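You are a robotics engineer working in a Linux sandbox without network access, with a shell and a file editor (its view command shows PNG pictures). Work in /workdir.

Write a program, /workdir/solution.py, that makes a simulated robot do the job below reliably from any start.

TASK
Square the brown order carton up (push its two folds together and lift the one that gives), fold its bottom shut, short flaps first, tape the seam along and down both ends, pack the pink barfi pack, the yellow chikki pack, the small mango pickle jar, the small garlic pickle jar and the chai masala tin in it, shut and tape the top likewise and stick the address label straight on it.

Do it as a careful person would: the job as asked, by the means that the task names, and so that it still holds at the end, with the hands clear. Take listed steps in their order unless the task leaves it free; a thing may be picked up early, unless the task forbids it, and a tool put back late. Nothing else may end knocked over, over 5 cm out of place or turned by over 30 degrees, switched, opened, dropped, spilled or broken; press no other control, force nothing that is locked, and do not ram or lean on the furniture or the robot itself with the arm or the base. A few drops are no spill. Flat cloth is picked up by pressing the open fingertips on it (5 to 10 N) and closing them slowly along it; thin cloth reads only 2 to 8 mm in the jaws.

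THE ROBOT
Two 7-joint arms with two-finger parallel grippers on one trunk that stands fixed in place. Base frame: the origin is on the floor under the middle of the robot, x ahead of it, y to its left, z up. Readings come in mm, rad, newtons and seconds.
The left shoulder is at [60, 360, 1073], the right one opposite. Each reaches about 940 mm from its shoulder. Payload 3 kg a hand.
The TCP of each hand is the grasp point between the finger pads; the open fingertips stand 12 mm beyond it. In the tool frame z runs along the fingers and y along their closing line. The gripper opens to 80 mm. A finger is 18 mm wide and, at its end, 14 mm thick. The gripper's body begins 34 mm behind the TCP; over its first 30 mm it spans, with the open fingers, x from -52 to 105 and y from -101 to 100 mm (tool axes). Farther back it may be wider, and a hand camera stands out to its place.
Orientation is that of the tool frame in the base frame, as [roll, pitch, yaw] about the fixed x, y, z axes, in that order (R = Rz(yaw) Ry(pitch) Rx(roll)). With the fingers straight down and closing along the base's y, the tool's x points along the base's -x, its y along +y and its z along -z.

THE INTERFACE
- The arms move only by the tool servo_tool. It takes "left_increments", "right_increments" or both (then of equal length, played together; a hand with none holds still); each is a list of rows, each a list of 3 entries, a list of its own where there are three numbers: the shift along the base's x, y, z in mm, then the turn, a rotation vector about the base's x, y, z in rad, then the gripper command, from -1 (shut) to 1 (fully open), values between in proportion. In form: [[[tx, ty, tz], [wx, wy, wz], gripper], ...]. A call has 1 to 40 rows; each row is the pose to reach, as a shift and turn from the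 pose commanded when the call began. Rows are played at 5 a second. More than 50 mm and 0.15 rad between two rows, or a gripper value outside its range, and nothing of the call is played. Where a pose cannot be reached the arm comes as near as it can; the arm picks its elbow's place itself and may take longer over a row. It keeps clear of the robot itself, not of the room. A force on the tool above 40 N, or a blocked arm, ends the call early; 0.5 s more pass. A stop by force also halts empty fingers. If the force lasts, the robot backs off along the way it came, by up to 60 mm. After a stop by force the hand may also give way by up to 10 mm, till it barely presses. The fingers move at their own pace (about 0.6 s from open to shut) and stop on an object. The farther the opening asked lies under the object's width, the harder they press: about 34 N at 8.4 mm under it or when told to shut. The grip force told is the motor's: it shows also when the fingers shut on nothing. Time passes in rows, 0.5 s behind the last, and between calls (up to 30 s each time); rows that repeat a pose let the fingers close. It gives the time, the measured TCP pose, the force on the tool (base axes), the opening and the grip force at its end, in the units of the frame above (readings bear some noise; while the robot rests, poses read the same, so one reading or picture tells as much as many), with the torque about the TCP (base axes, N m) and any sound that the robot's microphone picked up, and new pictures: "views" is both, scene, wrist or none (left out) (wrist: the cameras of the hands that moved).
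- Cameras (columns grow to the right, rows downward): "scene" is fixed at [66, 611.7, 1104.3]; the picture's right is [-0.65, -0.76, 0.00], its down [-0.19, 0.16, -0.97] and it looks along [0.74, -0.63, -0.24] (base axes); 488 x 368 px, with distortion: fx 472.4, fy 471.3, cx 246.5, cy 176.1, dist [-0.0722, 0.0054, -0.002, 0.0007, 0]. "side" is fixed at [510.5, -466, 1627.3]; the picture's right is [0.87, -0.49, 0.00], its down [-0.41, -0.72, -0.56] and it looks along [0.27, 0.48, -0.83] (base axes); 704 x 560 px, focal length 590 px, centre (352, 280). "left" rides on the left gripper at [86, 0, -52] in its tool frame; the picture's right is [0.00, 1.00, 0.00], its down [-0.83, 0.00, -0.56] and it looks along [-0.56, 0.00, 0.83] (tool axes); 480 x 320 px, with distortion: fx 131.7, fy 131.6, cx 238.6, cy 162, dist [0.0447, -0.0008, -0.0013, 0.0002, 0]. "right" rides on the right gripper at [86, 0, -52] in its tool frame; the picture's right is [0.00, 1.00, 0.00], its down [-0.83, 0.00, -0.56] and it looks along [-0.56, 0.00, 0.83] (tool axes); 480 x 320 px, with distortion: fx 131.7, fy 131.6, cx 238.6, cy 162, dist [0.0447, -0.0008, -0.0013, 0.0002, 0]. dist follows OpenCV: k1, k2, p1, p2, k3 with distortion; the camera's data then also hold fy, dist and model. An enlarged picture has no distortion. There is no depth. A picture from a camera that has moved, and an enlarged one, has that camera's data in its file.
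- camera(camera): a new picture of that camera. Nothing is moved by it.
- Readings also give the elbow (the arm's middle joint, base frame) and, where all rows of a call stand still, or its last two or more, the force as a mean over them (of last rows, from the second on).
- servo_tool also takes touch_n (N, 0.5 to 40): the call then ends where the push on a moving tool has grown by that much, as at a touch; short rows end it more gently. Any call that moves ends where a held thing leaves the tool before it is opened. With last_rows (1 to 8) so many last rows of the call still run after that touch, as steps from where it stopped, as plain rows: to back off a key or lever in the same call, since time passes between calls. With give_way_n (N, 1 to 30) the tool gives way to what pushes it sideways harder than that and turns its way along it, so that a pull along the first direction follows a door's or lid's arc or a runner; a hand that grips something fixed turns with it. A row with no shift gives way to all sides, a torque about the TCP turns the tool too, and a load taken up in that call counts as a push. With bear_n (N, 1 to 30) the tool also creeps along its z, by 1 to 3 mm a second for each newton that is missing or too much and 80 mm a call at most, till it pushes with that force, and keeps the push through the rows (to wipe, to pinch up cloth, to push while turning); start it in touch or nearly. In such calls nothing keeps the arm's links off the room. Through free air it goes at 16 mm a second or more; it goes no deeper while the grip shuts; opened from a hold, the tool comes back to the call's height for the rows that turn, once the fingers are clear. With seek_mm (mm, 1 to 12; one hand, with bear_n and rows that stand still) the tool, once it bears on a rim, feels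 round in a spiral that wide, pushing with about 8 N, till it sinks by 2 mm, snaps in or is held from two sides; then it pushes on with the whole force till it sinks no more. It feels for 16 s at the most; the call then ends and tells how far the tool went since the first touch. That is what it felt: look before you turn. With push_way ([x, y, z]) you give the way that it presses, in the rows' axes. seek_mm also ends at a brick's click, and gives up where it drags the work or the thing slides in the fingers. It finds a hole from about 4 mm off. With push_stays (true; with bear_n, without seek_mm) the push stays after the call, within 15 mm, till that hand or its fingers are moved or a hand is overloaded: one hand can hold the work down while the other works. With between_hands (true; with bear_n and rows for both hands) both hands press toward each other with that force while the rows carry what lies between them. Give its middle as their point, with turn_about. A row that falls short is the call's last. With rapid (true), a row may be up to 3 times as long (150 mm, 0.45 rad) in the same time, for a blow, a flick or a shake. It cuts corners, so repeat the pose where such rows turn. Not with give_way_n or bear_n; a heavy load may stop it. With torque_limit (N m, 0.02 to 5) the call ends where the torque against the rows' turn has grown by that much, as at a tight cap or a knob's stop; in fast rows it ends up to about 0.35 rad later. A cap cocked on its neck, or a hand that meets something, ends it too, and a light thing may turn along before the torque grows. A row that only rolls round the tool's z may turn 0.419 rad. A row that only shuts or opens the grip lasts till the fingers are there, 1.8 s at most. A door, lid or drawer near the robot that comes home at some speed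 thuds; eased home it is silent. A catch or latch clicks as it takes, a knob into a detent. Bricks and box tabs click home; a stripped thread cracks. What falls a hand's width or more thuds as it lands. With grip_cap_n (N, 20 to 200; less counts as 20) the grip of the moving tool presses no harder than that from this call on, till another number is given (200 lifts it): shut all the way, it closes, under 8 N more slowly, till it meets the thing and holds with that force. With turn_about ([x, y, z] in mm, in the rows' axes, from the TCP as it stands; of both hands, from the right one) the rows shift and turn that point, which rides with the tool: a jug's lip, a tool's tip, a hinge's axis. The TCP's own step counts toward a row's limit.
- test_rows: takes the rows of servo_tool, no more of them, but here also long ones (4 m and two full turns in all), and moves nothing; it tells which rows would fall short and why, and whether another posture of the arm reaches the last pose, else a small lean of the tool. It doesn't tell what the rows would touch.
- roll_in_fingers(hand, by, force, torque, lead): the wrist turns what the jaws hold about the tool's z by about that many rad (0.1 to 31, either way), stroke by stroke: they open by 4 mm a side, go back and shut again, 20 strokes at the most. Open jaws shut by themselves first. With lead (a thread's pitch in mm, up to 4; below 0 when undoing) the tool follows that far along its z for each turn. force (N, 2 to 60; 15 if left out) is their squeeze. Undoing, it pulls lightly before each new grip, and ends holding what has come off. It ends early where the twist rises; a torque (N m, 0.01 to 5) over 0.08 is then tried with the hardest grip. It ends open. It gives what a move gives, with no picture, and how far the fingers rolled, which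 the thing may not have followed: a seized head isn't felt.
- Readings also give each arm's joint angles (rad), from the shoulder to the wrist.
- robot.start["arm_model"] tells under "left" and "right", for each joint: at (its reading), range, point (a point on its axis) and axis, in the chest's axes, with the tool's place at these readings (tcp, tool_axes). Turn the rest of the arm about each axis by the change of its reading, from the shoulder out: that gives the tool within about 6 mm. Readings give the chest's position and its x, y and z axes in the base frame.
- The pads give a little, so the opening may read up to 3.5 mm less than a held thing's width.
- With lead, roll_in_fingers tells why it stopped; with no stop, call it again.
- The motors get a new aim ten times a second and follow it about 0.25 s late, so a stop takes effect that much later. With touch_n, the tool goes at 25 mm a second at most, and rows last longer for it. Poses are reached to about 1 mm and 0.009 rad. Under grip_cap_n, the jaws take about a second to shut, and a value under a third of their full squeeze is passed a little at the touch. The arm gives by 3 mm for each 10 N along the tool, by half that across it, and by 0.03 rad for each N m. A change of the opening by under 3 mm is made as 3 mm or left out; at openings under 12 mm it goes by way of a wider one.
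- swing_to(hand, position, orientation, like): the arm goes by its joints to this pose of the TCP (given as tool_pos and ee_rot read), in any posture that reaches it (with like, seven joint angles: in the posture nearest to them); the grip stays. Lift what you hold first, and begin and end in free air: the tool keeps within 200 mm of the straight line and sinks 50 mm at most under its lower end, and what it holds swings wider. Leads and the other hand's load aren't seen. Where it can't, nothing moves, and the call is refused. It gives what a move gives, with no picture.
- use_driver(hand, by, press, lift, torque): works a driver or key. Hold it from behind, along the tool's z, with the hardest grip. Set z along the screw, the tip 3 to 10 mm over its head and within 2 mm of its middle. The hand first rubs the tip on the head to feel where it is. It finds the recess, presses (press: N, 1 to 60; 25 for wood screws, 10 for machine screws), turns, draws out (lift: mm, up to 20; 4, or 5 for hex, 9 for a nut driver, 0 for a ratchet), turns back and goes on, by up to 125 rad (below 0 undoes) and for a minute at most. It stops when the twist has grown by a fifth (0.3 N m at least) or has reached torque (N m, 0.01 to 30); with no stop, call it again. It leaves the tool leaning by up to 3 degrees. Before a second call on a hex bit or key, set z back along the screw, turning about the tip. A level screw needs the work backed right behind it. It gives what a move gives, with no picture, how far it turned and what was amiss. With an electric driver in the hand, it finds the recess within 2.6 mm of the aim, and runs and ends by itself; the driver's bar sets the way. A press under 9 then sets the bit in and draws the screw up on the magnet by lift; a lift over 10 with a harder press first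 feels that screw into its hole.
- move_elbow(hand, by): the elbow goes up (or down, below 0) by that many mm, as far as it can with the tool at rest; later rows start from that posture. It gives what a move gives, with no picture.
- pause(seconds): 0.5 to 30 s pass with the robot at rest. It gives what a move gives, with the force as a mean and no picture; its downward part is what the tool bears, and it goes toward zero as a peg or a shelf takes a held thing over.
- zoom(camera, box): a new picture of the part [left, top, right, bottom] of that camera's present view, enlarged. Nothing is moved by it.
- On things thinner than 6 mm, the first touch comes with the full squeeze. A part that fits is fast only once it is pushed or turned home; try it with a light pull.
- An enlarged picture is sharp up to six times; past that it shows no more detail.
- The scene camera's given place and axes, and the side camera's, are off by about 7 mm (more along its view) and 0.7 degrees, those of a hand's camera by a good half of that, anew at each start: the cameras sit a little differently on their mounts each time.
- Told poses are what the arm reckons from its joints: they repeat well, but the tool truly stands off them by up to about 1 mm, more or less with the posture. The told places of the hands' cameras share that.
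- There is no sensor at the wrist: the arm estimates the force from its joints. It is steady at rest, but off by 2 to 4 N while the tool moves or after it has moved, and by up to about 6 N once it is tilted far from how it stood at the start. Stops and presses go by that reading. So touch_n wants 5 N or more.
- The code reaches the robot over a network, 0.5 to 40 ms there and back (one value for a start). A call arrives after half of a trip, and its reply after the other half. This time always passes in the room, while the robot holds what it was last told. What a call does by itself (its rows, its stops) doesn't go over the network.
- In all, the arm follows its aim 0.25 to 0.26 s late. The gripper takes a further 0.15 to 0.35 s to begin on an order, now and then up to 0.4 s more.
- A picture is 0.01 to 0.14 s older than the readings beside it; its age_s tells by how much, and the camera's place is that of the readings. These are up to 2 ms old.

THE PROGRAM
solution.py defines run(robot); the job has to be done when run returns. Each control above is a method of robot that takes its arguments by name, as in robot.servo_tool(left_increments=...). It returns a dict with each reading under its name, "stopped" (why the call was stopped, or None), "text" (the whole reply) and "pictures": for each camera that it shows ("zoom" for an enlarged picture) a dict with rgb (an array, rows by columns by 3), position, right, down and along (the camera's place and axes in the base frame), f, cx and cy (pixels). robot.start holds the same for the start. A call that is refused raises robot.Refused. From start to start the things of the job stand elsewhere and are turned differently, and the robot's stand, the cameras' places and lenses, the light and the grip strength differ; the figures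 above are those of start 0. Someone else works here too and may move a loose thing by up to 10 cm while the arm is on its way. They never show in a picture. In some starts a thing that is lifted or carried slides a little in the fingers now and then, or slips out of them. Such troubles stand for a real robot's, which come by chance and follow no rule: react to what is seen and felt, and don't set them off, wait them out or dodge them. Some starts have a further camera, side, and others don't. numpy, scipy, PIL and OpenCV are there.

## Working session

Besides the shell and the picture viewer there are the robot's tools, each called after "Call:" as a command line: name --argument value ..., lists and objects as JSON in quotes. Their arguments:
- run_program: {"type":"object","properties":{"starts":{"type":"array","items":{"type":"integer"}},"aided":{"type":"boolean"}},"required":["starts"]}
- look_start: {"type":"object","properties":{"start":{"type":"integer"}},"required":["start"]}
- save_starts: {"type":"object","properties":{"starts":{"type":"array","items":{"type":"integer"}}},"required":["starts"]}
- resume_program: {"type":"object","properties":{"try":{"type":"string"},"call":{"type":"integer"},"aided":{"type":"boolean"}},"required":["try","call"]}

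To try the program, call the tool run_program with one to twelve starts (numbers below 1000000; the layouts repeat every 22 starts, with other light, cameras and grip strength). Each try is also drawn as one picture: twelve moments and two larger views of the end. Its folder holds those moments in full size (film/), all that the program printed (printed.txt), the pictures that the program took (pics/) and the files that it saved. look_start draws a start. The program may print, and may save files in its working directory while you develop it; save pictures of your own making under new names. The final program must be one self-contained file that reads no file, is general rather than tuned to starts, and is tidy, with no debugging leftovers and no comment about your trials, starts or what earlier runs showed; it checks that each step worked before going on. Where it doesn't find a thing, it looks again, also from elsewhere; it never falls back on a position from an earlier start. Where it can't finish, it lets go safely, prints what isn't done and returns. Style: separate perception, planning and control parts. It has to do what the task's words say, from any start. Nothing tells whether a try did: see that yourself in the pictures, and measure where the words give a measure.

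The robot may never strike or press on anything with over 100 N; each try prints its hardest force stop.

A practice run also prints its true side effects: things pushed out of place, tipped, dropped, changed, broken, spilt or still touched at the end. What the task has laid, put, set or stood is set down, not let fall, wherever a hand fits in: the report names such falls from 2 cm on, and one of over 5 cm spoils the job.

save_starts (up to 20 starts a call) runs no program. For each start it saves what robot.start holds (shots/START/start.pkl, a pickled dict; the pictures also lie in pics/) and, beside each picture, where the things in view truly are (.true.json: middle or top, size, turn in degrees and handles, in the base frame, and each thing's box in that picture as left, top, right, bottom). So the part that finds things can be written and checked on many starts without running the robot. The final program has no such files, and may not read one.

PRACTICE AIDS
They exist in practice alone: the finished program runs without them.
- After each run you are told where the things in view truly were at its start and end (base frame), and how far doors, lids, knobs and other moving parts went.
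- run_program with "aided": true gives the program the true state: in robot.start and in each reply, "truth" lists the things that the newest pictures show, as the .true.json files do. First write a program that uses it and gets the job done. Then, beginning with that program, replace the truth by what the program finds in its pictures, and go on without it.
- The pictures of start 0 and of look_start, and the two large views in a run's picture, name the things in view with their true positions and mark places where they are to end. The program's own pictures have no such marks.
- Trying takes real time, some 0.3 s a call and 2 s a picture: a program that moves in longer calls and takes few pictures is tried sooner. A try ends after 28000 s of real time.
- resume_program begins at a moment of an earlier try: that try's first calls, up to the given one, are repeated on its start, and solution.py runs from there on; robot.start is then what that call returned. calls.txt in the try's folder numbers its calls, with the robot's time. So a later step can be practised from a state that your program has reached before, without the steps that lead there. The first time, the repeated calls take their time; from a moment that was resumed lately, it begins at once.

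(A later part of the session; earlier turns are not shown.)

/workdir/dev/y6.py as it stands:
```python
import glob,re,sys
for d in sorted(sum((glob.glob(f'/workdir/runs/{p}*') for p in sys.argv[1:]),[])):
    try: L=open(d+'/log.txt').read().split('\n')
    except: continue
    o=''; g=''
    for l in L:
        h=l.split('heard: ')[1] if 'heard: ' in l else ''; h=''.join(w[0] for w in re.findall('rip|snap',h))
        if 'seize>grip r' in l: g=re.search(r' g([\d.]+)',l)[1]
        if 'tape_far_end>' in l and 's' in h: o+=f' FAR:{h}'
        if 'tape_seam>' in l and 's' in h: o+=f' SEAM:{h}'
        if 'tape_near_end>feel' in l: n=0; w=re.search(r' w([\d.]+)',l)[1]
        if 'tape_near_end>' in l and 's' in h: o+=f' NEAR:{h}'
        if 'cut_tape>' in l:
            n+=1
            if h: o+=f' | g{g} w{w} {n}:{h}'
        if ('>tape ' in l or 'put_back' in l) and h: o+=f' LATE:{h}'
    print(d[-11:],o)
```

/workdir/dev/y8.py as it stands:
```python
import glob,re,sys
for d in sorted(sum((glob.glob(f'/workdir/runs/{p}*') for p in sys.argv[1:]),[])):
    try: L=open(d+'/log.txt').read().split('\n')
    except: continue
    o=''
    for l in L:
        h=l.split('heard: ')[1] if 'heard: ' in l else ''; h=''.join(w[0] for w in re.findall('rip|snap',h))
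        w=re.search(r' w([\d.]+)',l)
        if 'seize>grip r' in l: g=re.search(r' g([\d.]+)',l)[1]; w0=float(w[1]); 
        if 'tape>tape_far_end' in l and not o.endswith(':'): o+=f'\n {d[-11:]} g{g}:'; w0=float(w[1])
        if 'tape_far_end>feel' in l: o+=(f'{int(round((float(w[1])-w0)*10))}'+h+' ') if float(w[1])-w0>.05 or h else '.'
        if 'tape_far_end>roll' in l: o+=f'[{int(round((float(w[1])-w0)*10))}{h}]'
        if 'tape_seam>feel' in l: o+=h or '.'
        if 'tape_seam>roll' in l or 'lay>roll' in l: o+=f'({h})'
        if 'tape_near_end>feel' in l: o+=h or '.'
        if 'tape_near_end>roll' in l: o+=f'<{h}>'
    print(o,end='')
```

Call:
run_program --starts '[63,66,67,68,69,70,71,72]'

```text
start 63: the program ran to its end; ended at 1737 s after 824 calls; force stops 0; side effects: none; picture: runs/121_start63/film.png
truly, at the start (base frame, mm): pink barfi pack middle [843.0, 391.0, 758.0], turned -33.0 degrees; brown order carton inside top [658.0, 25.0, 828.0], turned -82.0 degrees; yellow chikki pack middle [895.0, 162.0, 755.0], turned 12.0 degrees; small mango pickle jar middle [686.0, 226.0, 761.0], turned -101.0 degrees; small garlic pickle jar middle [694.0, 366.0, 761.0], turned -64.0 degrees; chai masala tin middle [782.0, 261.0, 761.0], turned -66.0 degrees; address label middle [831.0, -318.0, 815.0], turned -76.0 degrees; brown order carton back bottom flap middle [634.0, -151.0, 752.0], turned to 0.0 degrees (shut 90.0, open 0.0); brown order carton right bottom flap middle [643.0, -185.0, 745.0], turned to -0.0 degrees (shut 90.0, open 0.0); brown order carton back wall middle [727.0, -137.0, 752.0], turned to 178.0 degrees (shut 90.0, open 0.0); brown order carton front bottom flap middle [609.0, 17.0, 742.0],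 turned to 0.0 degrees (shut 90.0, open 0.0); brown order carton right wall middle [732.0, -172.0, 745.0], turned to 2.0 degrees (shut 90.0, open 0.0); brown order carton left bottom flap middle [608.0, 53.0, 749.0], turned to 0.0 degrees (shut 90.0, open 0.0); brown order carton left wall middle [697.0, 66.0, 749.0], turned to 2.0 degrees (shut 90.0, open 0.0); brown order carton back top flap middle [820.0, -124.0, 752.0], turned to 0.0 degrees (shut 90.0, open 0.0); brown order carton front top flap middle [795.0, 44.0, 742.0], turned to 0.0 degrees (shut 90.0, open 0.0)
truly, at the end (base frame, mm): brown order carton middle [634.0, -135.0, 792.0], turned 155.0 degrees; pink barfi pack middle [762.0, -70.0, 765.0], turned -115.0 degrees; brown order carton inside top [670.0, -57.0, 748.0], turned 155.0 degrees; yellow chikki pack middle [683.0, -30.0, 758.0], turned -115.0 degrees; small mango pickle jar middle [651.0, -100.0, 765.0], turned 145.0 degrees; small garlic pickle jar middle [598.0, 8.0, 769.0], turned -160.0 degrees; chai masala tin middle [575.0, -45.0, 768.0], turned 2.0 degrees; address label middle [654.0, -95.0, 845.0], turned -115.0 degrees; brown order carton front top flap middle [652.0, -96.0, 843.0], turned to 90.1 degrees (shut 90.0, open 0.0); brown order carton right top flap middle [598.0, -23.0, 839.0], turned to 89.9 degrees (shut 90.0, open 0.0); brown order carton right wall middle [559.0, -5.0, 792.0], turned to 89.6 degrees (shut 90.0, open 0.0); brown order carton back top flap middle [687.0, -16.0, 843.0], turned to 90.1 degrees (shut 90.0, open 0.0); brown order carton left top flap middle [741.0, -89.0, 839.0], turned to 89.9 degrees (shut 90.0, open 0.0); brown order carton back wall middle [705.0, 23.0, 792.0], turned to 90.4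 degrees (shut 90.0, open 0.0)
truly, parts that move: brown order carton back bottom flap turns from 90 (shut) to 0 (open) degrees: 0 at the start, -0.2 to 90.3 on the way, 90 at the end; brown order carton right bottom flap turns from 90 (shut) to 0 (open) degrees: -0 at the start, -0 to 115.6 on the way, 89.7 at the end; brown order carton back wall turns from 90 (shut) to 0 (open) degrees: 178 at the start, 47.6 to 178 on the way, 90.4 at the end; brown order carton front bottom flap turns from 90 (shut) to 0 (open) degrees: 0 at the start, -0.3 to 90.3 on the way, 90 at the end; brown order carton right wall turns from 90 (shut) to 0 (open) degrees: 2 at the start, 2 to 132.4 on the way, 89.6 at the end; brown order carton left bottom flap turns from 90 (shut) to 0 (open) degrees: 0 at the start, 0 to 116.2 on the way, 89.7 at the end; brown order carton left wall turns from 90 (shut) to 0 (open) degrees: 2 at the start, 2 to 132.4 on the way, 89.6 at the end; brown order carton back top flap turns from 90 (shut) to 0 (open) degrees: 0 at the start, -0.5 to 90.3 on the way, 90.1 at the end
Trouble in trying to pack the goods: stopped in row 1 (left hand): the held thing left the tool; the commanded pose is now the measured one
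Trouble in trying to pack the goods: stopped in row 3 (left hand): the held thing left the tool; the commanded pose is now the measured one
Trouble in trying to pack the goods: the fingers landed on something
Trouble in trying to pack the goods: stopped in row 3 (left hand): the held thing left the tool; the commanded pose is now the measured one

start 66: the program ran to its end; ended at 1337 s after 604 calls; force stops 0; side effects: none; picture: runs/121_start66/film.png
truly, at the start (base frame, mm): brown order carton middle [666.0, 41.0, 742.0], turned -91.0 degrees; pink barfi pack middle [820.0, 323.0, 758.0], turned 4.0 degrees; brown order carton inside top [622.0, 42.0, 828.0], turned -91.0 degrees; yellow chikki pack middle [874.0, 240.0, 755.0], turned 12.0 degrees; small mango pickle jar middle [638.0, 236.0, 761.0], turned -77.0 degrees; small garlic pickle jar middle [715.0, 328.0, 761.0], turned -95.0 degrees; chai masala tin middle [759.0, 214.0, 761.0], turned -94.0 degrees; address label middle [885.0, -272.0, 815.0], turned -120.0 degrees; brown order carton back wall middle [663.0, -129.0, 752.0], turned to 178.0 degrees (shut 90.0, open 0.0); brown order carton right wall middle [662.0, -164.0, 745.0], turned to 2.0 degrees (shut 90.0, open 0.0); brown order carton back bottom flap middle [569.0, -127.0, 752.0], turned to 0.0 degrees (shut 90.0, open 0.0); brown order carton right bottom flap middle [572.0, -162.0, 745.0], turned to -0.0 degrees (shut 90.0, open 0.0); brown order carton back top flap middle [757.0, -131.0, 752.0], turned to 0.0 degrees (shut 90.0, open 0.0); brown order carton right top flap middle [752.0, -166.0, 745.0], turned to -0.0 degrees (shut 90.0, open 0.0); label feeder middle [907.0, -285.0, 777.0], turned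 -120.0 degrees; brown order carton front bottom flap middle [573.0, 43.0, 742.0], turned to 0.0 degrees (shut 90.0, open 0.0)
truly, at the end (base frame, mm): brown order carton middle [644.0, -108.0, 792.0], turned 165.0 degrees; pink barfi pack middle [760.0, -19.0, 765.0], turned -105.0 degrees; brown order carton inside top [667.0, -24.0, 748.0], turned 165.0 degrees; yellow chikki pack middle [675.0, 4.0, 758.0], turned -105.0 degrees; small mango pickle jar middle [654.0, -71.0, 765.0], turned 178.0 degrees; small garlic pickle jar middle [586.0, 31.0, 769.0], turned 156.0 degrees; chai masala tin middle [572.0, -28.0, 768.0], turned -19.0 degrees; address label middle [659.0, -66.0, 845.0], turned -105.0 degrees; brown order carton right top flap middle [591.0, -3.0, 839.0], turned to 89.9 degrees (shut 90.0, open 0.0); brown order carton back top flap middle [678.0, 18.0, 843.0], turned to 90.1 degrees (shut 90.0, open 0.0); brown order carton right wall middle [550.0, 8.0, 792.0], turned to 89.7 degrees (shut 90.0, open 0.0); brown order carton back wall middle [690.0, 60.0, 792.0], turned to 90.3 degrees (shut 90.0, open 0.0); brown order carton front top flap middle [656.0, -66.0, 843.0], turned to 90.2 degrees (shut 90.0, open 0.0)
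truly, parts that move: brown order carton back wall turns from 90 (shut) to 0 (open) degrees: 178 at the start, 47.5 to 178 on the way, 90.3 at the end; brown order carton right wall turns from 90 (shut) to 0 (open) degrees: 2 at the start, 2 to 132.5 on the way, 89.7 at the end; brown order carton back bottom flap turns from 90 (shut) to 0 (open) degrees: 0 at the start, -0.2 to 90.3 on the way, 90 at the end; brown order carton right bottom flap turns from 90 (shut) to 0 (open) degrees: -0 at the start, -0.1 to 116.1 on the way, 89.7 at the end; brown order carton back top flap turns from 90 (shut) to 0 (open) degrees: 0 at the start, -0.2 to 90.3 on the way, 90.1 at the end; brown order carton right top flap turns from 90 (shut) to 0 (open) degrees: -0 at the start, -1.2 to 114.5 on the way, 89.9 at the end; brown order carton front bottom flap turns from 90 (shut) to 0 (open) degrees: 0 at the start, 0 to 90.3 on the way, 90 at the end; brown order carton left bottom flap turns from 90 (shut) to 0 (open) degrees: 0 at the start, 0 to 116.4 on the way, 89.7 at the end

start 67: the program ran to its end; ended at 1427 s after 667 calls; force stops 0; side effects: none; picture: runs/121_start67/film.png
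truly, at the start (base frame, mm): brown order carton middle [719.0, 32.0, 742.0], turned -88.0 degrees; pink barfi pack middle [811.0, 332.0, 758.0], turned -20.0 degrees; brown order carton inside top [675.0, 31.0, 828.0], turned -88.0 degrees; yellow chikki pack middle [841.0, 223.0, 755.0], turned -11.0 degrees; small mango pickle jar middle [602.0, 244.0, 761.0], turned -57.0 degrees; small garlic pickle jar middle [678.0, 386.0, 761.0], turned -71.0 degrees; chai masala tin middle [689.0, 267.0, 761.0], turned -102.0 degrees; address label middle [909.0, -258.0, 815.0], turned -91.0 degrees; brown order carton back bottom flap middle [632.0, -141.0, 752.0], turned to 0.0 degrees (shut 90.0, open 0.0); brown order carton right bottom flap middle [637.0, -176.0, 745.0], turned to -0.0 degrees (shut 90.0, open 0.0); brown order carton front bottom flap middle [625.0, 29.0, 742.0], turned to 0.0 degrees (shut 90.0, open 0.0); brown order carton back wall middle [726.0, -137.0, 752.0], turned to 178.0 degrees (shut 90.0, open 0.0); brown order carton left bottom flap middle [628.0, 64.0, 749.0], turned to 0.0 degrees (shut 90.0, open 0.0); brown order carton right wall middle [727.0, -173.0, 745.0], turned to 2.0 degrees (shut 90.0, open 0.0); brown order carton left wall middle [718.0, 68.0, 749.0], turned to 2.0 degrees (shut 90.0, open 0.0); brown order carton back top flap middle [819.0, -134.0, 752.0], turned to 0.0 degrees (shut 90.0, open 0.0)
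truly, at the end (base frame, mm): brown order carton middle [634.0, -131.0, 792.0], turned 160.0 degrees; pink barfi pack middle [757.0, -55.0, 765.0], turned -111.0 degrees; brown order carton inside top [664.0, -50.0, 748.0], turned 160.0 degrees; yellow chikki pack middle [672.0, -23.0, 758.0], turned -110.0 degrees; small mango pickle jar middle [644.0, -97.0, 765.0], turned -171.0 degrees; small garlic pickle jar middle [587.0, 10.0, 769.0], turned -179.0 degrees; chai masala tin middle [568.0, -46.0, 768.0], turned -29.0 degrees; address label middle [653.0, -90.0, 845.0], turned -110.0 degrees; brown order carton front top flap middle [649.0, -90.0, 843.0], turned to 90.1 degrees (shut 90.0, open 0.0); brown order carton right top flap middle [590.0, -22.0, 839.0], turned to 89.9 degrees (shut 90.0, open 0.0); brown order carton back top flap middle [679.0, -8.0, 843.0], turned to 90.1 degrees (shut 90.0, open 0.0); brown order carton right wall middle [550.0, -7.0, 792.0], turned to 89.7 degrees (shut 90.0, open 0.0); brown order carton back wall middle [694.0, 32.0, 792.0], turned to 90.3 degrees (shut 90.0, open 0.0); brown order carton left top flap middle [737.0, -77.0, 839.0], turned to 89.9 degrees (shut 90.0, open 0.0)
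truly, parts that move: brown order carton back bottom flap turns from 90 (shut) to 0 (open) degrees: 0 at the start, -0.1 to 90.3 on the way, 90 at the end; brown order carton right bottom flap turns from 90 (shut) to 0 (open) degrees: -0 at the start, -0 to 116.3 on the way, 89.7 at the end; brown order carton front bottom flap turns from 90 (shut) to 0 (open) degrees: 0 at the start, -0.1 to 90.3 on the way, 90 at the end; brown order carton back wall turns from 90 (shut) to 0 (open) degrees: 178 at the start, 47.6 to 178 on the way, 90.3 at the end; brown order carton left bottom flap turns from 90 (shut) to 0 (open) degrees: 0 at the start, 0 to 115.9 on the way, 89.7 at the end; brown order carton right wall turns from 90 (shut) to 0 (open) degrees: 2 at the start, 2 to 132.4 on the way, 89.7 at the end; brown order carton left wall turns from 90 (shut) to 0 (open) degrees: 2 at the start, 2 to 132.4 on the way, 89.7 at the end; brown order carton back top flap turns from 90 (shut) to 0 (open) degrees: 0 at the start, -1.4 to 90.3 on the way, 90.1 at the end
Trouble in trying to pack the goods: the garlic pickle jar has been moved

start 68: the program ran to its end; ended at 1302 s after 578 calls; force stops 0; side effects: none; picture: runs/121_start68/film.png
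truly, at the start (base frame, mm): brown order carton middle [708.0, 62.0, 742.0], turned -93.0 degrees; pink barfi pack middle [826.0, 364.0, 758.0], turned 16.0 degrees; brown order carton inside top [663.0, 65.0, 828.0], turned -93.0 degrees; yellow chikki pack middle [858.0, 217.0, 755.0], turned -12.0 degrees; small mango pickle jar middle [622.0, 236.0, 761.0], turned -106.0 degrees; small garlic pickle jar middle [623.0, 368.0, 761.0], turned -58.0 degrees; chai masala tin middle [757.0, 238.0, 761.0], turned -115.0 degrees; address label middle [748.0, -311.0, 815.0], turned -86.0 degrees; brown order carton right bottom flap middle [607.0, -138.0, 745.0], turned to -0.0 degrees (shut 90.0, open 0.0); brown order carton right wall middle [697.0, -143.0, 745.0], turned to 2.0 degrees (shut 90.0, open 0.0); brown order carton back bottom flap middle [605.0, -103.0, 752.0], turned to 0.0 degrees (shut 90.0, open 0.0); brown order carton back wall middle [699.0, -107.0, 752.0], turned to 178.0 degrees (shut 90.0, open 0.0); label feeder middle [774.0, -309.0, 777.0], turned -86.0 degrees; brown order carton back top flap middle [793.0, -112.0, 752.0], turned to 0.0 degrees (shut 90.0, open 0.0); brown order carton left bottom flap middle [620.0, 102.0, 749.0], turned to 0.0 degrees (shut 90.0, open 0.0); brown order carton front bottom flap middle [614.0, 67.0, 742.0], turned to 0.0 degrees (shut 90.0, open 0.0)
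truly, at the end (base frame, mm): brown order carton middle [624.0, -131.0, 792.0], turned 156.0 degrees; pink barfi pack middle [754.0, -62.0, 765.0], turned -115.0 degrees; brown order carton inside top [659.0, -52.0, 748.0], turned 156.0 degrees; yellow chikki pack middle [671.0, -26.0, 758.0], turned -114.0 degrees; small mango pickle jar middle [639.0, -95.0, 765.0], turned 141.0 degrees; small garlic pickle jar middle [588.0, 14.0, 769.0], turned -176.0 degrees; chai masala tin middle [564.0, -42.0, 768.0], turned -50.0 degrees; address label middle [644.0, -93.0, 845.0], turned -114.0 degrees; brown order carton front top flap middle [641.0, -92.0, 843.0], turned to 90.1 degrees (shut 90.0, open 0.0); label feeder middle [774.0, -309.0, 777.0], turned -86.0 degrees; brown order carton right top flap middle [587.0, -20.0, 839.0], turned to 89.9 degrees (shut 90.0, open 0.0); brown order carton right wall middle [547.0, -3.0, 792.0], turned to 89.7 degrees (shut 90.0, open 0.0); brown order carton back top flap middle [676.0, -12.0, 843.0], turned to 90.1 degrees (shut 90.0, open 0.0); red tape gun middle [773.0, -463.0, 769.0], turned -3.0 degrees; brown order carton back wall middle [693.0, 28.0, 792.0], turned to 90.3 degrees (shut 90.0, open 0.0); brown order carton left top flap middle [731.0, -83.0, 839.0], turned to 89.9 degrees (shut 90.0, open 0.0)
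truly, parts that move: brown order carton right bottom flap turns from 90 (shut) to 0 (open) degrees: -0 at the start, -0 to 116.1 on the way, 89.7 at the end; brown order carton right wall turns from 90 (shut) to 0 (open) degrees: 2 at the start, 2 to 132.8 on the way, 89.7 at the end; brown order carton back bottom flap turns from 90 (shut) to 0 (open) degrees: 0 at the start, -0.1 to 90.3 on the way, 90 at the end; brown order carton back wall turns from 90 (shut) to 0 (open) degrees: 178 at the start, 47.2 to 178 on the way, 90.3 at the end; brown order carton back top flap turns from 90 (shut) to 0 (open) degrees: 0 at the start, -0.1 to 90.3 on the way, 90.1 at the end; brown order carton left bottom flap turns from 90 (shut) to 0 (open) degrees: 0 at the start, 0 to 116.4 on the way, 89.7 at the end; brown order carton front bottom flap turns from 90 (shut) to 0 (open) degrees: 0 at the start, -0.1 to 90.3 on the way, 90 at the end; brown order carton left wall turns from 90 (shut) to 0 (open) degrees: 2 at the start, 2 to 132.8 on the way, 89.7 at the end

start 69: the program ran to its end; ended at 1282 s after 571 calls; force stops 0; side effects: none; picture: runs/121_start69/film.png
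truly, at the start (base frame, mm): brown order carton middle [736.0, 10.0, 742.0], turned -104.0 degrees; pink barfi pack middle [796.0, 378.0, 758.0], turned 12.0 degrees; brown order carton inside top [693.0, 21.0, 828.0], turned -104.0 degrees; yellow chikki pack middle [874.0, 189.0, 755.0], turned -6.0 degrees; small mango pickle jar middle [633.0, 222.0, 761.0], turned -82.0 degrees; small garlic pickle jar middle [653.0, 340.0, 761.0], turned -106.0 degrees; chai masala tin middle [745.0, 268.0, 761.0], turned -88.0 degrees; address label middle [888.0, -275.0, 815.0], turned -95.0 degrees; brown order carton back wall middle [695.0, -155.0, 752.0], turned to 178.0 degrees (shut 90.0, open 0.0); brown order carton back bottom flap middle [604.0, -132.0, 752.0], turned to 0.0 degrees (shut 90.0, open 0.0); brown order carton right wall middle [686.0, -189.0, 745.0], turned to 2.0 degrees (shut 90.0, open 0.0); brown order carton back top flap middle [786.0, -178.0, 752.0], turned to 0.0 degrees (shut 90.0, open 0.0); brown order carton right bottom flap middle [599.0, -167.0, 745.0], turned to -0.0 degrees (shut 90.0, open 0.0); brown order carton right top flap middle [774.0, -211.0, 745.0], turned to -0.0 degrees (shut 90.0, open 0.0); brown order carton front bottom flap middle [645.0, 32.0, 742.0], turned to 0.0 degrees (shut 90.0, open 0.0); brown order carton left wall middle [745.0, 44.0, 749.0], turned to 2.0 degrees (shut 90.0, open 0.0)
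truly, at the end (base frame, mm): brown order carton middle [625.0, -133.0, 792.0], turned 155.0 degrees; pink barfi pack middle [753.0, -69.0, 765.0], turned -116.0 degrees; brown order carton inside top [662.0, -55.0, 748.0], turned 155.0 degrees; yellow chikki pack middle [674.0, -29.0, 758.0], turned -115.0 degrees; small mango pickle jar middle [642.0, -99.0, 765.0], turned 163.0 degrees; small garlic pickle jar middle [590.0, 8.0, 769.0], turned 144.0 degrees; chai masala tin middle [566.0, -43.0, 768.0], turned -22.0 degrees; address label middle [646.0, -94.0, 845.0], turned -115.0 degrees; brown order carton front top flap middle [643.0, -94.0, 843.0], turned to 90.1 degrees (shut 90.0, open 0.0); brown order carton right top flap middle [590.0, -21.0, 839.0], turned to 89.9 degrees (shut 90.0, open 0.0); brown order carton right wall middle [551.0, -3.0, 792.0], turned to 89.7 degrees (shut 90.0, open 0.0); brown order carton back top flap middle [679.0, -15.0, 843.0], turned to 90.0 degrees (shut 90.0, open 0.0); brown order carton left top flap middle [732.0, -88.0, 839.0], turned to 89.9 degrees (shut 90.0, open 0.0); brown order carton back wall middle [698.0, 24.0, 792.0], turned to 90.3 degrees (shut 90.0, open 0.0)
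truly, parts that move: brown order carton back wall turns from 90 (shut) to 0 (open) degrees: 178 at the start, 47.3 to 178 on the way, 90.3 at the end; brown order carton back bottom flap turns from 90 (shut) to 0 (open) degrees: 0 at the start, -0.1 to 90.3 on the way, 90 at the end; brown order carton right wall turns from 90 (shut) to 0 (open) degrees: 2 at the start, 2 to 132.7 on the way, 89.7 at the end; brown order carton back top flap turns from 90 (shut) to 0 (open) degrees: 0 at the start, -0.1 to 90.3 on the way, 90 at the end; brown order carton right bottom flap turns from 90 (shut) to 0 (open) degrees: -0 at the start, -0 to 115.6 on the way, 89.7 at the end; brown order carton right top flap turns from 90 (shut) to 0 (open) degrees: -0 at the start, -0.7 to 114.5 on the way, 89.9 at the end; brown order carton front bottom flap turns from 90 (shut) to 0 (open) degrees: 0 at the start, -0.2 to 90.3 on the way, 90 at the end; brown order carton left wall turns from 90 (shut) to 0 (open) degrees: 2 at the start, 2 to 132.7 on the way, 89.7 at the end

start 70: the program ran to its end; ended at 1293 s after 580 calls; force stops 0; side effects: none; picture: runs/121_start70/film.png
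truly, at the start (base frame, mm): brown order carton middle [737.0, 11.0, 742.0], turned -106.0 degrees; pink barfi pack middle [796.0, 334.0, 758.0], turned -4.0 degrees; brown order carton inside top [694.0, 23.0, 828.0], turned -106.0 degrees; yellow chikki pack middle [898.0, 168.0, 755.0], turned -21.0 degrees; small mango pickle jar middle [661.0, 253.0, 761.0], turned -61.0 degrees; small garlic pickle jar middle [689.0, 369.0, 761.0], turned -96.0 degrees; chai masala tin middle [795.0, 226.0, 761.0], turned -106.0 degrees; address label middle [832.0, -308.0, 815.0], turned -89.0 degrees; brown order carton right bottom flap middle [595.0, -162.0, 745.0], turned to -0.0 degrees (shut 90.0, open 0.0); brown order carton back bottom flap middle [601.0, -127.0, 752.0], turned to 0.0 degrees (shut 90.0, open 0.0); brown order carton back wall middle [691.0, -153.0, 752.0], turned to 178.0 degrees (shut 90.0, open 0.0); brown order carton back top flap middle [781.0, -178.0, 752.0], turned to 0.0 degrees (shut 90.0, open 0.0); brown order carton left bottom flap middle [660.0, 69.0, 749.0], turned to 0.0 degrees (shut 90.0, open 0.0); label feeder middle [858.0, -307.0, 777.0], turned -89.0 degrees; brown order carton front bottom flap middle [647.0, 36.0, 742.0], turned to 0.0 degrees (shut 90.0, open 0.0); brown order carton left wall middle [746.0, 45.0, 749.0], turned to 2.0 degrees (shut 90.0, open 0.0)
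truly, at the end (base frame, mm): brown order carton middle [622.0, -130.0, 792.0], turned 160.0 degrees; pink barfi pack middle [745.0, -54.0, 765.0], turned -110.0 degrees; brown order carton inside top [652.0, -48.0, 748.0], turned 160.0 degrees; yellow chikki pack middle [661.0, -22.0, 758.0], turned -110.0 degrees; small mango pickle jar middle [634.0, -95.0, 765.0], turned -171.0 degrees; small garlic pickle jar middle [575.0, 11.0, 769.0], turned 151.0 degrees; chai masala tin middle [557.0, -44.0, 768.0], turned -35.0 degrees; address label middle [639.0, -88.0, 845.0], turned -110.0 degrees; brown order carton front top flap middle [637.0, -89.0, 843.0], turned to 90.1 degrees (shut 90.0, open 0.0); brown order carton right top flap middle [578.0, -21.0, 839.0], turned to 89.9 degrees (shut 90.0, open 0.0); brown order carton back top flap middle [666.0, -7.0, 843.0], turned to 90.1 degrees (shut 90.0, open 0.0); brown order carton right wall middle [537.0, -6.0, 792.0], turned to 89.7 degrees (shut 90.0, open 0.0); brown order carton back wall middle [681.0, 34.0, 792.0], turned to 90.3 degrees (shut 90.0, open 0.0); brown order carton left top flap middle [725.0, -75.0, 839.0], turned to 89.9 degrees (shut 90.0, open 0.0)
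truly, parts that move: brown order carton right bottom flap turns from 90 (shut) to 0 (open) degrees: -0 at the start, -0 to 116.4 on the way, 89.7 at the end; brown order carton back bottom flap turns from 90 (shut) to 0 (open) degrees: 0 at the start, 0 to 90.3 on the way, 90 at the end; brown order carton back wall turns from 90 (shut) to 0 (open) degrees: 178 at the start, 47.7 to 178 on the way, 90.3 at the end; brown order carton back top flap turns from 90 (shut) to 0 (open) degrees: 0 at the start, -0.5 to 90.3 on the way, 90.1 at the end; brown order carton left bottom flap turns from 90 (shut) to 0 (open) degrees: 0 at the start, 0 to 115.7 on the way, 89.7 at the end; brown order carton front bottom flap turns from 90 (shut) to 0 (open) degrees: 0 at the start, 0 to 90.3 on the way, 90 at the end; brown order carton left wall turns from 90 (shut) to 0 (open) degrees: 2 at the start, 2 to 132.3 on the way, 89.7 at the end; brown order carton front top flap turns from 90 (shut) to 0 (open) degrees: 0 at the start, 0 to 90.3 on the way, 90.1 at the end

start 71: the program ran to its end; ended at 1288 s after 575 calls; force stops 0; side effects: none; picture: runs/121_start71/film.png
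truly, at the start (base frame, mm): brown order carton middle [722.0, 62.0, 742.0], turned -87.0 degrees; pink barfi pack middle [788.0, 357.0, 758.0], turned 7.0 degrees; brown order carton inside top [678.0, 60.0, 828.0], turned -87.0 degrees; yellow chikki pack middle [899.0, 223.0, 755.0], turned -20.0 degrees; small mango pickle jar middle [659.0, 239.0, 761.0], turned -73.0 degrees; small garlic pickle jar middle [633.0, 341.0, 761.0], turned -88.0 degrees; chai masala tin middle [750.0, 252.0, 761.0], turned -93.0 degrees; address label middle [911.0, -274.0, 815.0], turned -82.0 degrees; brown order carton right bottom flap middle [642.0, -147.0, 745.0], turned to -0.0 degrees (shut 90.0, open 0.0); brown order carton back bottom flap middle [637.0, -113.0, 752.0], turned to 0.0 degrees (shut 90.0, open 0.0); brown order carton right wall middle [732.0, -143.0, 745.0], turned to 2.0 degrees (shut 90.0, open 0.0); brown order carton back wall middle [730.0, -108.0, 752.0], turned to 178.0 degrees (shut 90.0, open 0.0); brown order carton right top flap middle [822.0, -139.0, 745.0], turned to -0.0 degrees (shut 90.0, open 0.0); brown order carton back top flap middle [824.0, -103.0, 752.0], turned to 0.0 degrees (shut 90.0, open 0.0); brown order carton left bottom flap middle [630.0, 92.0, 749.0], turned to 0.0 degrees (shut 90.0, open 0.0); red tape gun middle [726.0, -470.0, 769.0], turned 10.0 degrees
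truly, at the end (base frame, mm): brown order carton middle [623.0, -132.0, 792.0], turned 156.0 degrees; pink barfi pack middle [751.0, -65.0, 765.0], turned -115.0 degrees; brown order carton inside top [659.0, -53.0, 748.0], turned 156.0 degrees; yellow chikki pack middle [672.0, -27.0, 758.0], turned -115.0 degrees; small mango pickle jar middle [587.0, 14.0, 769.0], turned 169.0 degrees; small garlic pickle jar middle [637.0, -99.0, 765.0], turned 162.0 degrees; chai masala tin middle [566.0, -38.0, 768.0], turned -33.0 degrees; address label middle [638.0, -91.0, 845.0], turned -115.0 degrees; brown order carton front top flap middle [641.0, -92.0, 843.0], turned to 90.2 degrees (shut 90.0, open 0.0); red tape gun middle [734.0, -468.0, 769.0], turned 10.0 degrees; brown order carton right top flap middle [587.0, -20.0, 839.0], turned to 89.9 degrees (shut 90.0, open 0.0); brown order carton right wall middle [548.0, -2.0, 792.0], turned to 89.7 degrees (shut 90.0, open 0.0); brown order carton back top flap middle [676.0, -13.0, 843.0], turned to 90.1 degrees (shut 90.0, open 0.0); brown order carton back wall middle [694.0, 27.0, 792.0], turned to 90.3 degrees (shut 90.0, open 0.0); brown order carton left top flap middle [730.0, -85.0, 839.0], turned to 89.9 degrees (shut 90.0, open 0.0)
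truly, parts that move: brown order carton right bottom flap turns from 90 (shut) to 0 (open) degrees: -0 at the start, -0 to 116.2 on the way, 89.7 at the end; brown order carton back bottom flap turns from 90 (shut) to 0 (open) degrees: 0 at the start, -0.1 to 90.3 on the way, 90 at the end; brown order carton right wall turns from 90 (shut) to 0 (open) degrees: 2 at the start, 2 to 132.6 on the way, 89.7 at the end; brown order carton back wall turns from 90 (shut) to 0 (open) degrees: 178 at the start, 47.4 to 178 on the way, 90.3 at the end; brown order carton right top flap turns from 90 (shut) to 0 (open) degrees: -0 at the start, -1.3 to 114.3 on the way, 89.9 at the end; brown order carton back top flap turns from 90 (shut) to 0 (open) degrees: 0 at the start, 0 to 90.3 on the way, 90.1 at the end; brown order carton left bottom flap turns from 90 (shut) to 0 (open) degrees: 0 at the start, 0 to 116.4 on the way, 89.7 at the end; brown order carton front bottom flap turns from 90 (shut) to 0 (open) degrees: 0 at the start, -0.1 to 90.3 on the way, 90 at the end

start 72: the program ran to its end; ended at 1424 s after 653 calls; force stops 0; side effects: none; picture: runs/121_start72/film.png
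truly, at the start (base frame, mm): pink barfi pack middle [851.0, 333.0, 758.0], turned 16.0 degrees; brown order carton inside top [646.0, 14.0, 828.0], turned -86.0 degrees; yellow chikki pack middle [905.0, 219.0, 755.0], turned -11.0 degrees; small mango pickle jar middle [677.0, 187.0, 761.0], turned -97.0 degrees; small garlic pickle jar middle [681.0, 325.0, 761.0], turned -88.0 degrees; chai masala tin middle [791.0, 222.0, 761.0], turned -109.0 degrees; address label middle [912.0, -354.0, 815.0], turned -88.0 degrees; brown order carton back bottom flap middle [608.0, -158.0, 752.0], turned to 0.0 degrees (shut 90.0, open 0.0); brown order carton right bottom flap middle [615.0, -193.0, 745.0], turned to -0.0 degrees (shut 90.0, open 0.0); brown order carton back wall middle [702.0, -152.0, 752.0], turned to 178.0 degrees (shut 90.0, open 0.0); brown order carton right wall middle [704.0, -187.0, 745.0], turned to 2.0 degrees (shut 90.0, open 0.0); brown order carton left bottom flap middle [598.0, 46.0, 749.0], turned to 0.0 degrees (shut 90.0, open 0.0); brown order carton front bottom flap middle [597.0, 11.0, 742.0], turned to 0.0 degrees (shut 90.0, open 0.0); brown order carton left wall middle [688.0, 52.0, 749.0], turned to 2.0 degrees (shut 90.0, open 0.0); brown order carton back top flap middle [796.0, -146.0, 752.0], turned to 0.0 degrees (shut 90.0, open 0.0); brown order carton right top flap middle [794.0, -181.0, 745.0], turned to -0.0 degrees (shut 90.0, open 0.0)
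truly, at the end (base frame, mm): brown order carton middle [630.0, -138.0, 792.0], turned 156.0 degrees; pink barfi pack middle [760.0, -69.0, 765.0], turned -114.0 degrees; brown order carton inside top [666.0, -59.0, 748.0], turned 156.0 degrees; yellow chikki pack middle [679.0, -32.0, 758.0], turned -115.0 degrees; small mango pickle jar middle [647.0, -103.0, 765.0], turned 147.0 degrees; small garlic pickle jar middle [594.0, 7.0, 769.0], turned 161.0 degrees; chai masala tin middle [570.0, -49.0, 768.0], turned -43.0 degrees; address label middle [644.0, -98.0, 845.0], turned -115.0 degrees; brown order carton front top flap middle [648.0, -98.0, 843.0], turned to 90.2 degrees (shut 90.0, open 0.0); brown order carton right top flap middle [594.0, -26.0, 839.0], turned to 89.9 degrees (shut 90.0, open 0.0); brown order carton right wall middle [554.0, -8.0, 792.0], turned to 89.6 degrees (shut 90.0, open 0.0); brown order carton back top flap middle [683.0, -18.0, 843.0], turned to 90.1 degrees (shut 90.0, open 0.0); brown order carton left top flap middle [737.0, -91.0, 839.0], turned to 89.9 degrees (shut 90.0, open 0.0); brown order carton back wall middle [701.0, 21.0, 792.0], turned to 90.4 degrees (shut 90.0, open 0.0)
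truly, parts that move: brown order carton back bottom flap turns from 90 (shut) to 0 (open) degrees: 0 at the start, 0 to 90.3 on the way, 90 at the end; brown order carton right bottom flap turns from 90 (shut) to 0 (open) degrees: -0 at the start, -0 to 116.2 on the way, 89.7 at the end; brown order carton back wall turns from 90 (shut) to 0 (open) degrees: 178 at the start, 47.4 to 178 on the way, 90.4 at the end; brown order carton right wall turns from 90 (shut) to 0 (open) degrees: 2 at the start, 2 to 132.6 on the way, 89.6 at the end; brown order carton left bottom flap turns from 90 (shut) to 0 (open) degrees: 0 at the start, 0 to 117 on the way, 89.7 at the end; brown order carton front bottom flap turns from 90 (shut) to 0 (open) degrees: 0 at the start, 0 to 90.3 on the way, 90 at the end; brown order carton left wall turns from 90 (shut) to 0 (open) degrees: 2 at the start, 2 to 132.6 on the way, 89.6 at the end; brown order carton back top flap turns from 90 (shut) to 0 (open) degrees: 0 at the start, -0.1 to 90.3 on the way, 90.1 at the end
```

```bash
cd /workdir/dev; python3 y8.py 121 | cut -c1-120; grep -n "^== 1[0-4]\|^!!\|held thing\|plan_pull\|find_fallen\|find_packed.*-> (" ../runs/121_start63/log.txt | cut -c1-180
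```

```text
 121_start63 g31.5:....0r 2 [3](r)[0]...r..(rr)(rrr)(rr)<>....r.(r)<>
 121_start63 g31.8:....0r 2 [3](r)[0]....r(rr)(rrr)(rr)<>....r.(r)<>
 121_start66 g35.9:....0r 2 [3](r)[0]..r..(rr)(rrr)(rr)<>...r.(r)<>
 121_start66 g35.9:....0r 2 [2](r)[0]....r.(rr)(rrr)(rr)<>...r.(r)<>
 121_start67 g42.5:....0r [0](r)[0]...r(rr)(rrr)(rr)<>...r(r)<>
 121_start67 g43.1:....0r .[0](r)[0]....r..(rr)(rrr)(rr)<>....r.(r)<>
 121_start68 g35.5:....0r .[1](r)[0]..r.(rr)(rrr)(rr)<>...r(r)<>
 121_start68 g34.9:....0r .[0](r)[0]....r..(rr)(rrr)(rr)<>...r(r)<>
 121_start69 g41.1:....0r .[0](r)[0]...r.(rr)(rrr)(rr)<>...r.(r)<>
 121_start69 g40.7:....0r .[4](r)[0]...r.(rr)(rrr)(rr)<>....(rr)<>
 121_start70 g27.7:....0r .3 6 [9](r)[0]..r..(rr)(rrr)(rr)<>...r(r)<>
 121_start70 g27.9:....0r .3 [6](r)[0]...r.(rr)(rrr)(rr)<>....r(r)<>
 121_start71 g25.0:...3 3r 3 6 [9](r)[3]..r.(rr)(rrr)(rr)<>...(rr)<>
 121_start71 g24.8:....3r 6 [6](r)[3]...r.(rr)(rrr)(rr)<>...r(r)<>
 121_start72 g34.0:....0r 2 [3](r)[0]..r..(rr)(rrr)(rr)<>....(rr)<>
 121_start72 g34.4:....0r 2 [3](r)[0]...r..(rr)(rrr)(rr)<>..r..(r)<r>
255:== 10 pack the goods #255 t612
285:  find_packed chai masala tin [54. 54. 42.](780.5,261.5,0.0) -> (570.5,-49.5,65.5) |  | pics [285] 0.0s
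286:== 11 pack the goods #285 t670
305:#305 t704 travel>lift l[692.2 366.8 859.2] F[0.9 0.4 1.5] w0.0 stopped in row 1 (left hand): the held thing left the tool; the commanded pose is now the measured one
306:!! stopped in row 1 (left hand): the held thing left the tool; the commanded pose is now the measured one
318:== 11 pack the goods #315 t720
334:  find_fallen garlic pickle jar [54. 54. 43.](692.0,367.2,0.0) -> garlic pickle jar [54. 54. 43.](684.6,349.6,0.0) |  | pics [324, 327, 330] 0.6s
364:  find_packed garlic pickle jar [54. 54. 43.](684.6,350.1,0.0) -> (594.2,2.8,65.5) |  | pics [359] 0.0s
365:== 12 pack the goods #359 t808
380:#372 t831 move>pick l[842.2 390.5 829.7] F[1.7 0.7 1.7] w0.0 stopped in row 3 (left hand): the held thing left the tool; the commanded pose is now the measured one
381:!! stopped in row 3 (left hand): the held thing left the tool; the commanded pose is now the measured one
394:== 12 pack the goods #383 t851
413:  find_fallen barfi pack [100.  55.  36.](842.3,390.5,-33.0) -> barfi pack [100.  55.  36.](840.3,391.8,-31.3) |  | pics [392, 395, 398] 1.4s
423:!! the fingers landed on something
436:== 12 pack the goods #416 t912
455:  find_fallen barfi pack [100.  55.  36.](840.1,391.8,-31.5) -> barfi pack [100.  55.  36.](906.4,386.7,-30.1) |  | pics [425, 428, 431] 1.2s
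462:  find_fallen barfi pack [100.  55.  36.](906.4,386.7,-30.1) -> barfi pack [100.  55.  36.](906.8,386.4,-30.1) |  | pics [434, 437, 440] 1.3s
510:  find_packed barfi pack [100.  55.  36.](760.5,380.3,0.2) -> (759.3,-73.4,65.3) |  | pics [485] 0.1s
511:== 13 pack the goods #485 t1043
526:#498 t1065 move>pick l[878.3 159.9 826.4] F[ 0.8  0.6 -0.9] w21.1 stopped in row 3 (left hand): the held thing left the tool; the commanded pose is now the measured one
527:!! stopped in row 3 (left hand): the held thing left the tool; the commanded pose is now the measured one
539:== 13 pack the goods #508 t1082
558:  find_fallen chikki pack [90. 50. 30.](878.2,160.0,11.6) -> chikki pack [90. 50. 30.](884.2,164.4,4.1) |  | pics [517, 520, 523] 1.3s
600:  find_packed chikki pack [90. 50. 30.](800.2,181.0,-0.1) -> (677.7,-39.9,69.4) |  | pics [562] 0.0s
601:== 14 pack the goods #562 t1182
625:  find_packed mango pickle jar [54. 54. 43.](684.4,227.0,0.0) -> (650.3,-108.8,65.2) |  | pics [586] 0.0s
```

View /workdir/runs/121_start63/film.png

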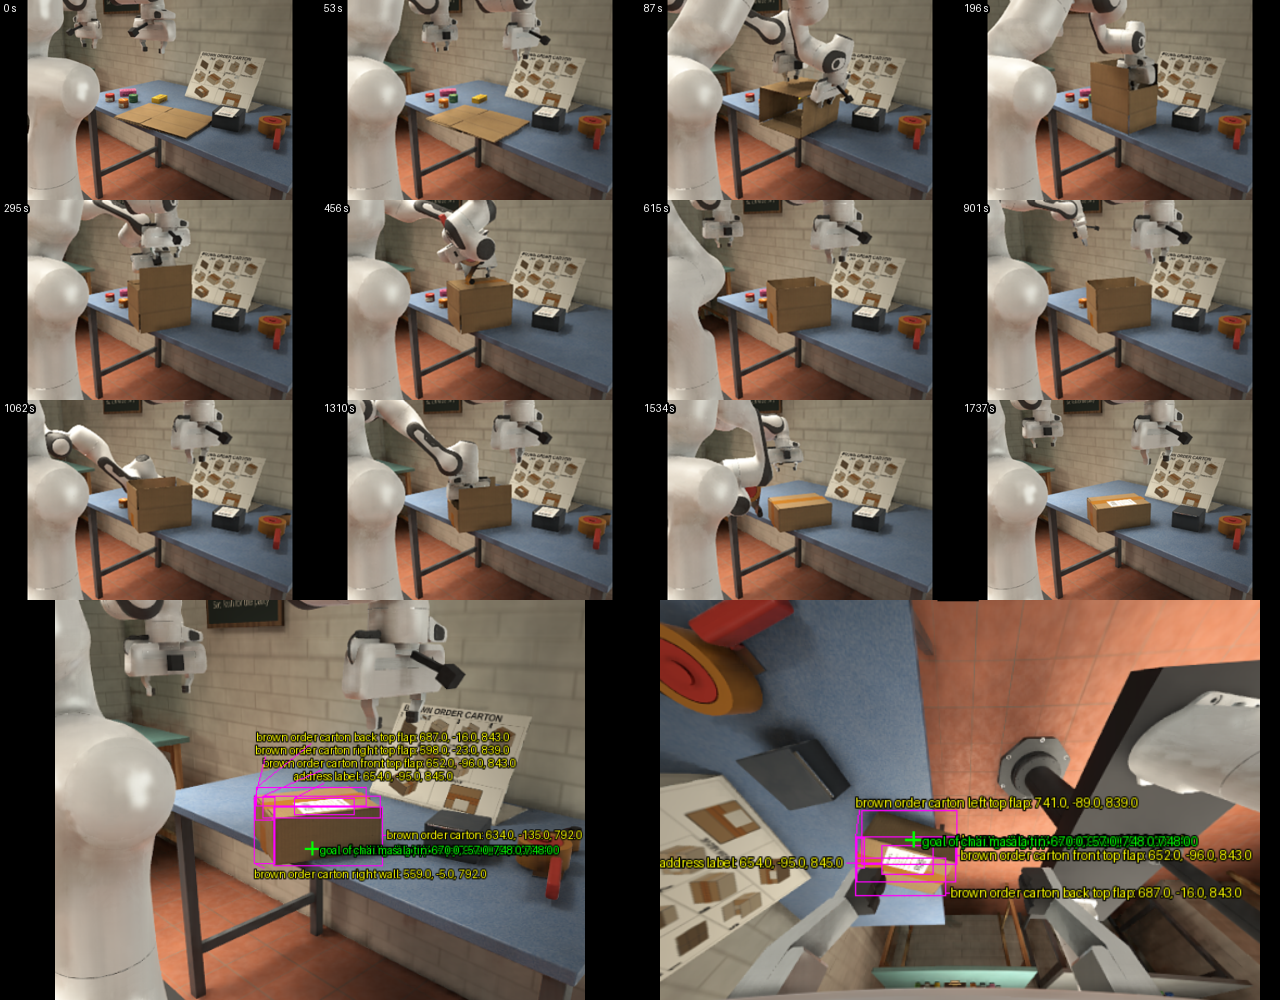

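```bash
cd /workdir/dev; sed -n 414,424p ../runs/121_start63/log.txt | cut -c1-200; echo; grep -n "^== " ../runs/121_start72/log.txt | awk '{print $2,$(NF-1)}' | tr '\n' ' '; echo; grep -n "^== " ../runs/121_start71/log.txt | awk '{print $2,$(NF-1)}' | tr '\n' ' '; python3 y6.py 121; python3 mont.py 121_start72 2 500 zoom
```

```text
  plan_grasp -> [(840.3,391.8,-31.3) -180 15 0] 0.0s
  plan_stopover -> (720.0,420.0,45.0) 0.0s
#399 t884 approach>travel l[840.3 391.3 830. ] F[1.  1.1 2.2] w76.6 
  find_thing barfi pack [100.  55.  36.](840.3,391.8,-31.3) -> None |  | pics [400] 0.0s
#401 t885 travel>lift l[840.1 391.1 990. ] F[1.  0.4 0. ] w76.6 
#402 t888 views_of>travel l[773.2 391.6 901.3] F[0.9 2.6 2.7] w76.6 
  find_thing barfi pack [100.  55.  36.](840.3,391.8,-31.3) -> (840.1,391.8,-31.5) |  | pics [403] 0.0s
#404 t890 approach>travel l[840.1 390.9 830.5] F[ 2.3 -0.3  0.9] w76.6 
#405 t893 pick>descend l[841.  392.2 784.7] F[-1.8  1.9  5.2] w76.6 stopped in row 12 (left hand): the force on the tool changed by as much as was asked; the commanded pose now lies on the row's line,
!! the fingers landed on something
#406 t894 let_go>wait l[840.1 391.3 785.2] F[0.4 0.8 1.4] w76.6 r[ 519.9 -380.3 1080.1] F[1.6 1.  2. ] w39.9 

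0 #0 1 #15 2 #55 3 #65 4 #86 5 #97 6 #122 7 #202 8 #224 9 #235 10 #245 11 #275 12 #306 13 #353 14 #390 15 #415 16 #437 17 #462 18 #543 19 #565 20 #589 21 #648 end #653 
0 #0 1 #15 2 #55 3 #65 4 #86 5 #97 6 #122 7 #187 8 #194 9 #205 10 #215 11 #245 12 #275 13 #306 14 #343 15 #368 16 #390 17 #415 18 #480 19 #485 20 #511 21 #570 end #575 121_start63  | g31.5 w21.9 3:s | g31.8 w21.9 3:s
121_start66  | g35.9 w21.9 4:s | g35.9 w21.9 4:s
121_start67  | g42.5 w22.0 4:s | g43.1 w22.0 4:s
121_start68  | g35.5 w22.0 4:s | g34.9 w22.0 1:r | g34.9 w22.0 4:s
121_start69  | g41.1 w21.8 4:s | g40.7 w21.8 1:r | g40.7 w21.8 4:s
121_start70  | g27.7 w22.0 4:s | g27.9 w22.0 3:s
121_start71  | g25.0 w22.1 4:s | g24.8 w21.8 3:s
121_start72  | g34.0 w21.8 4:s | g34.4 w21.8 3:s LATE:s
/workdir/runs/121_start72 2
```

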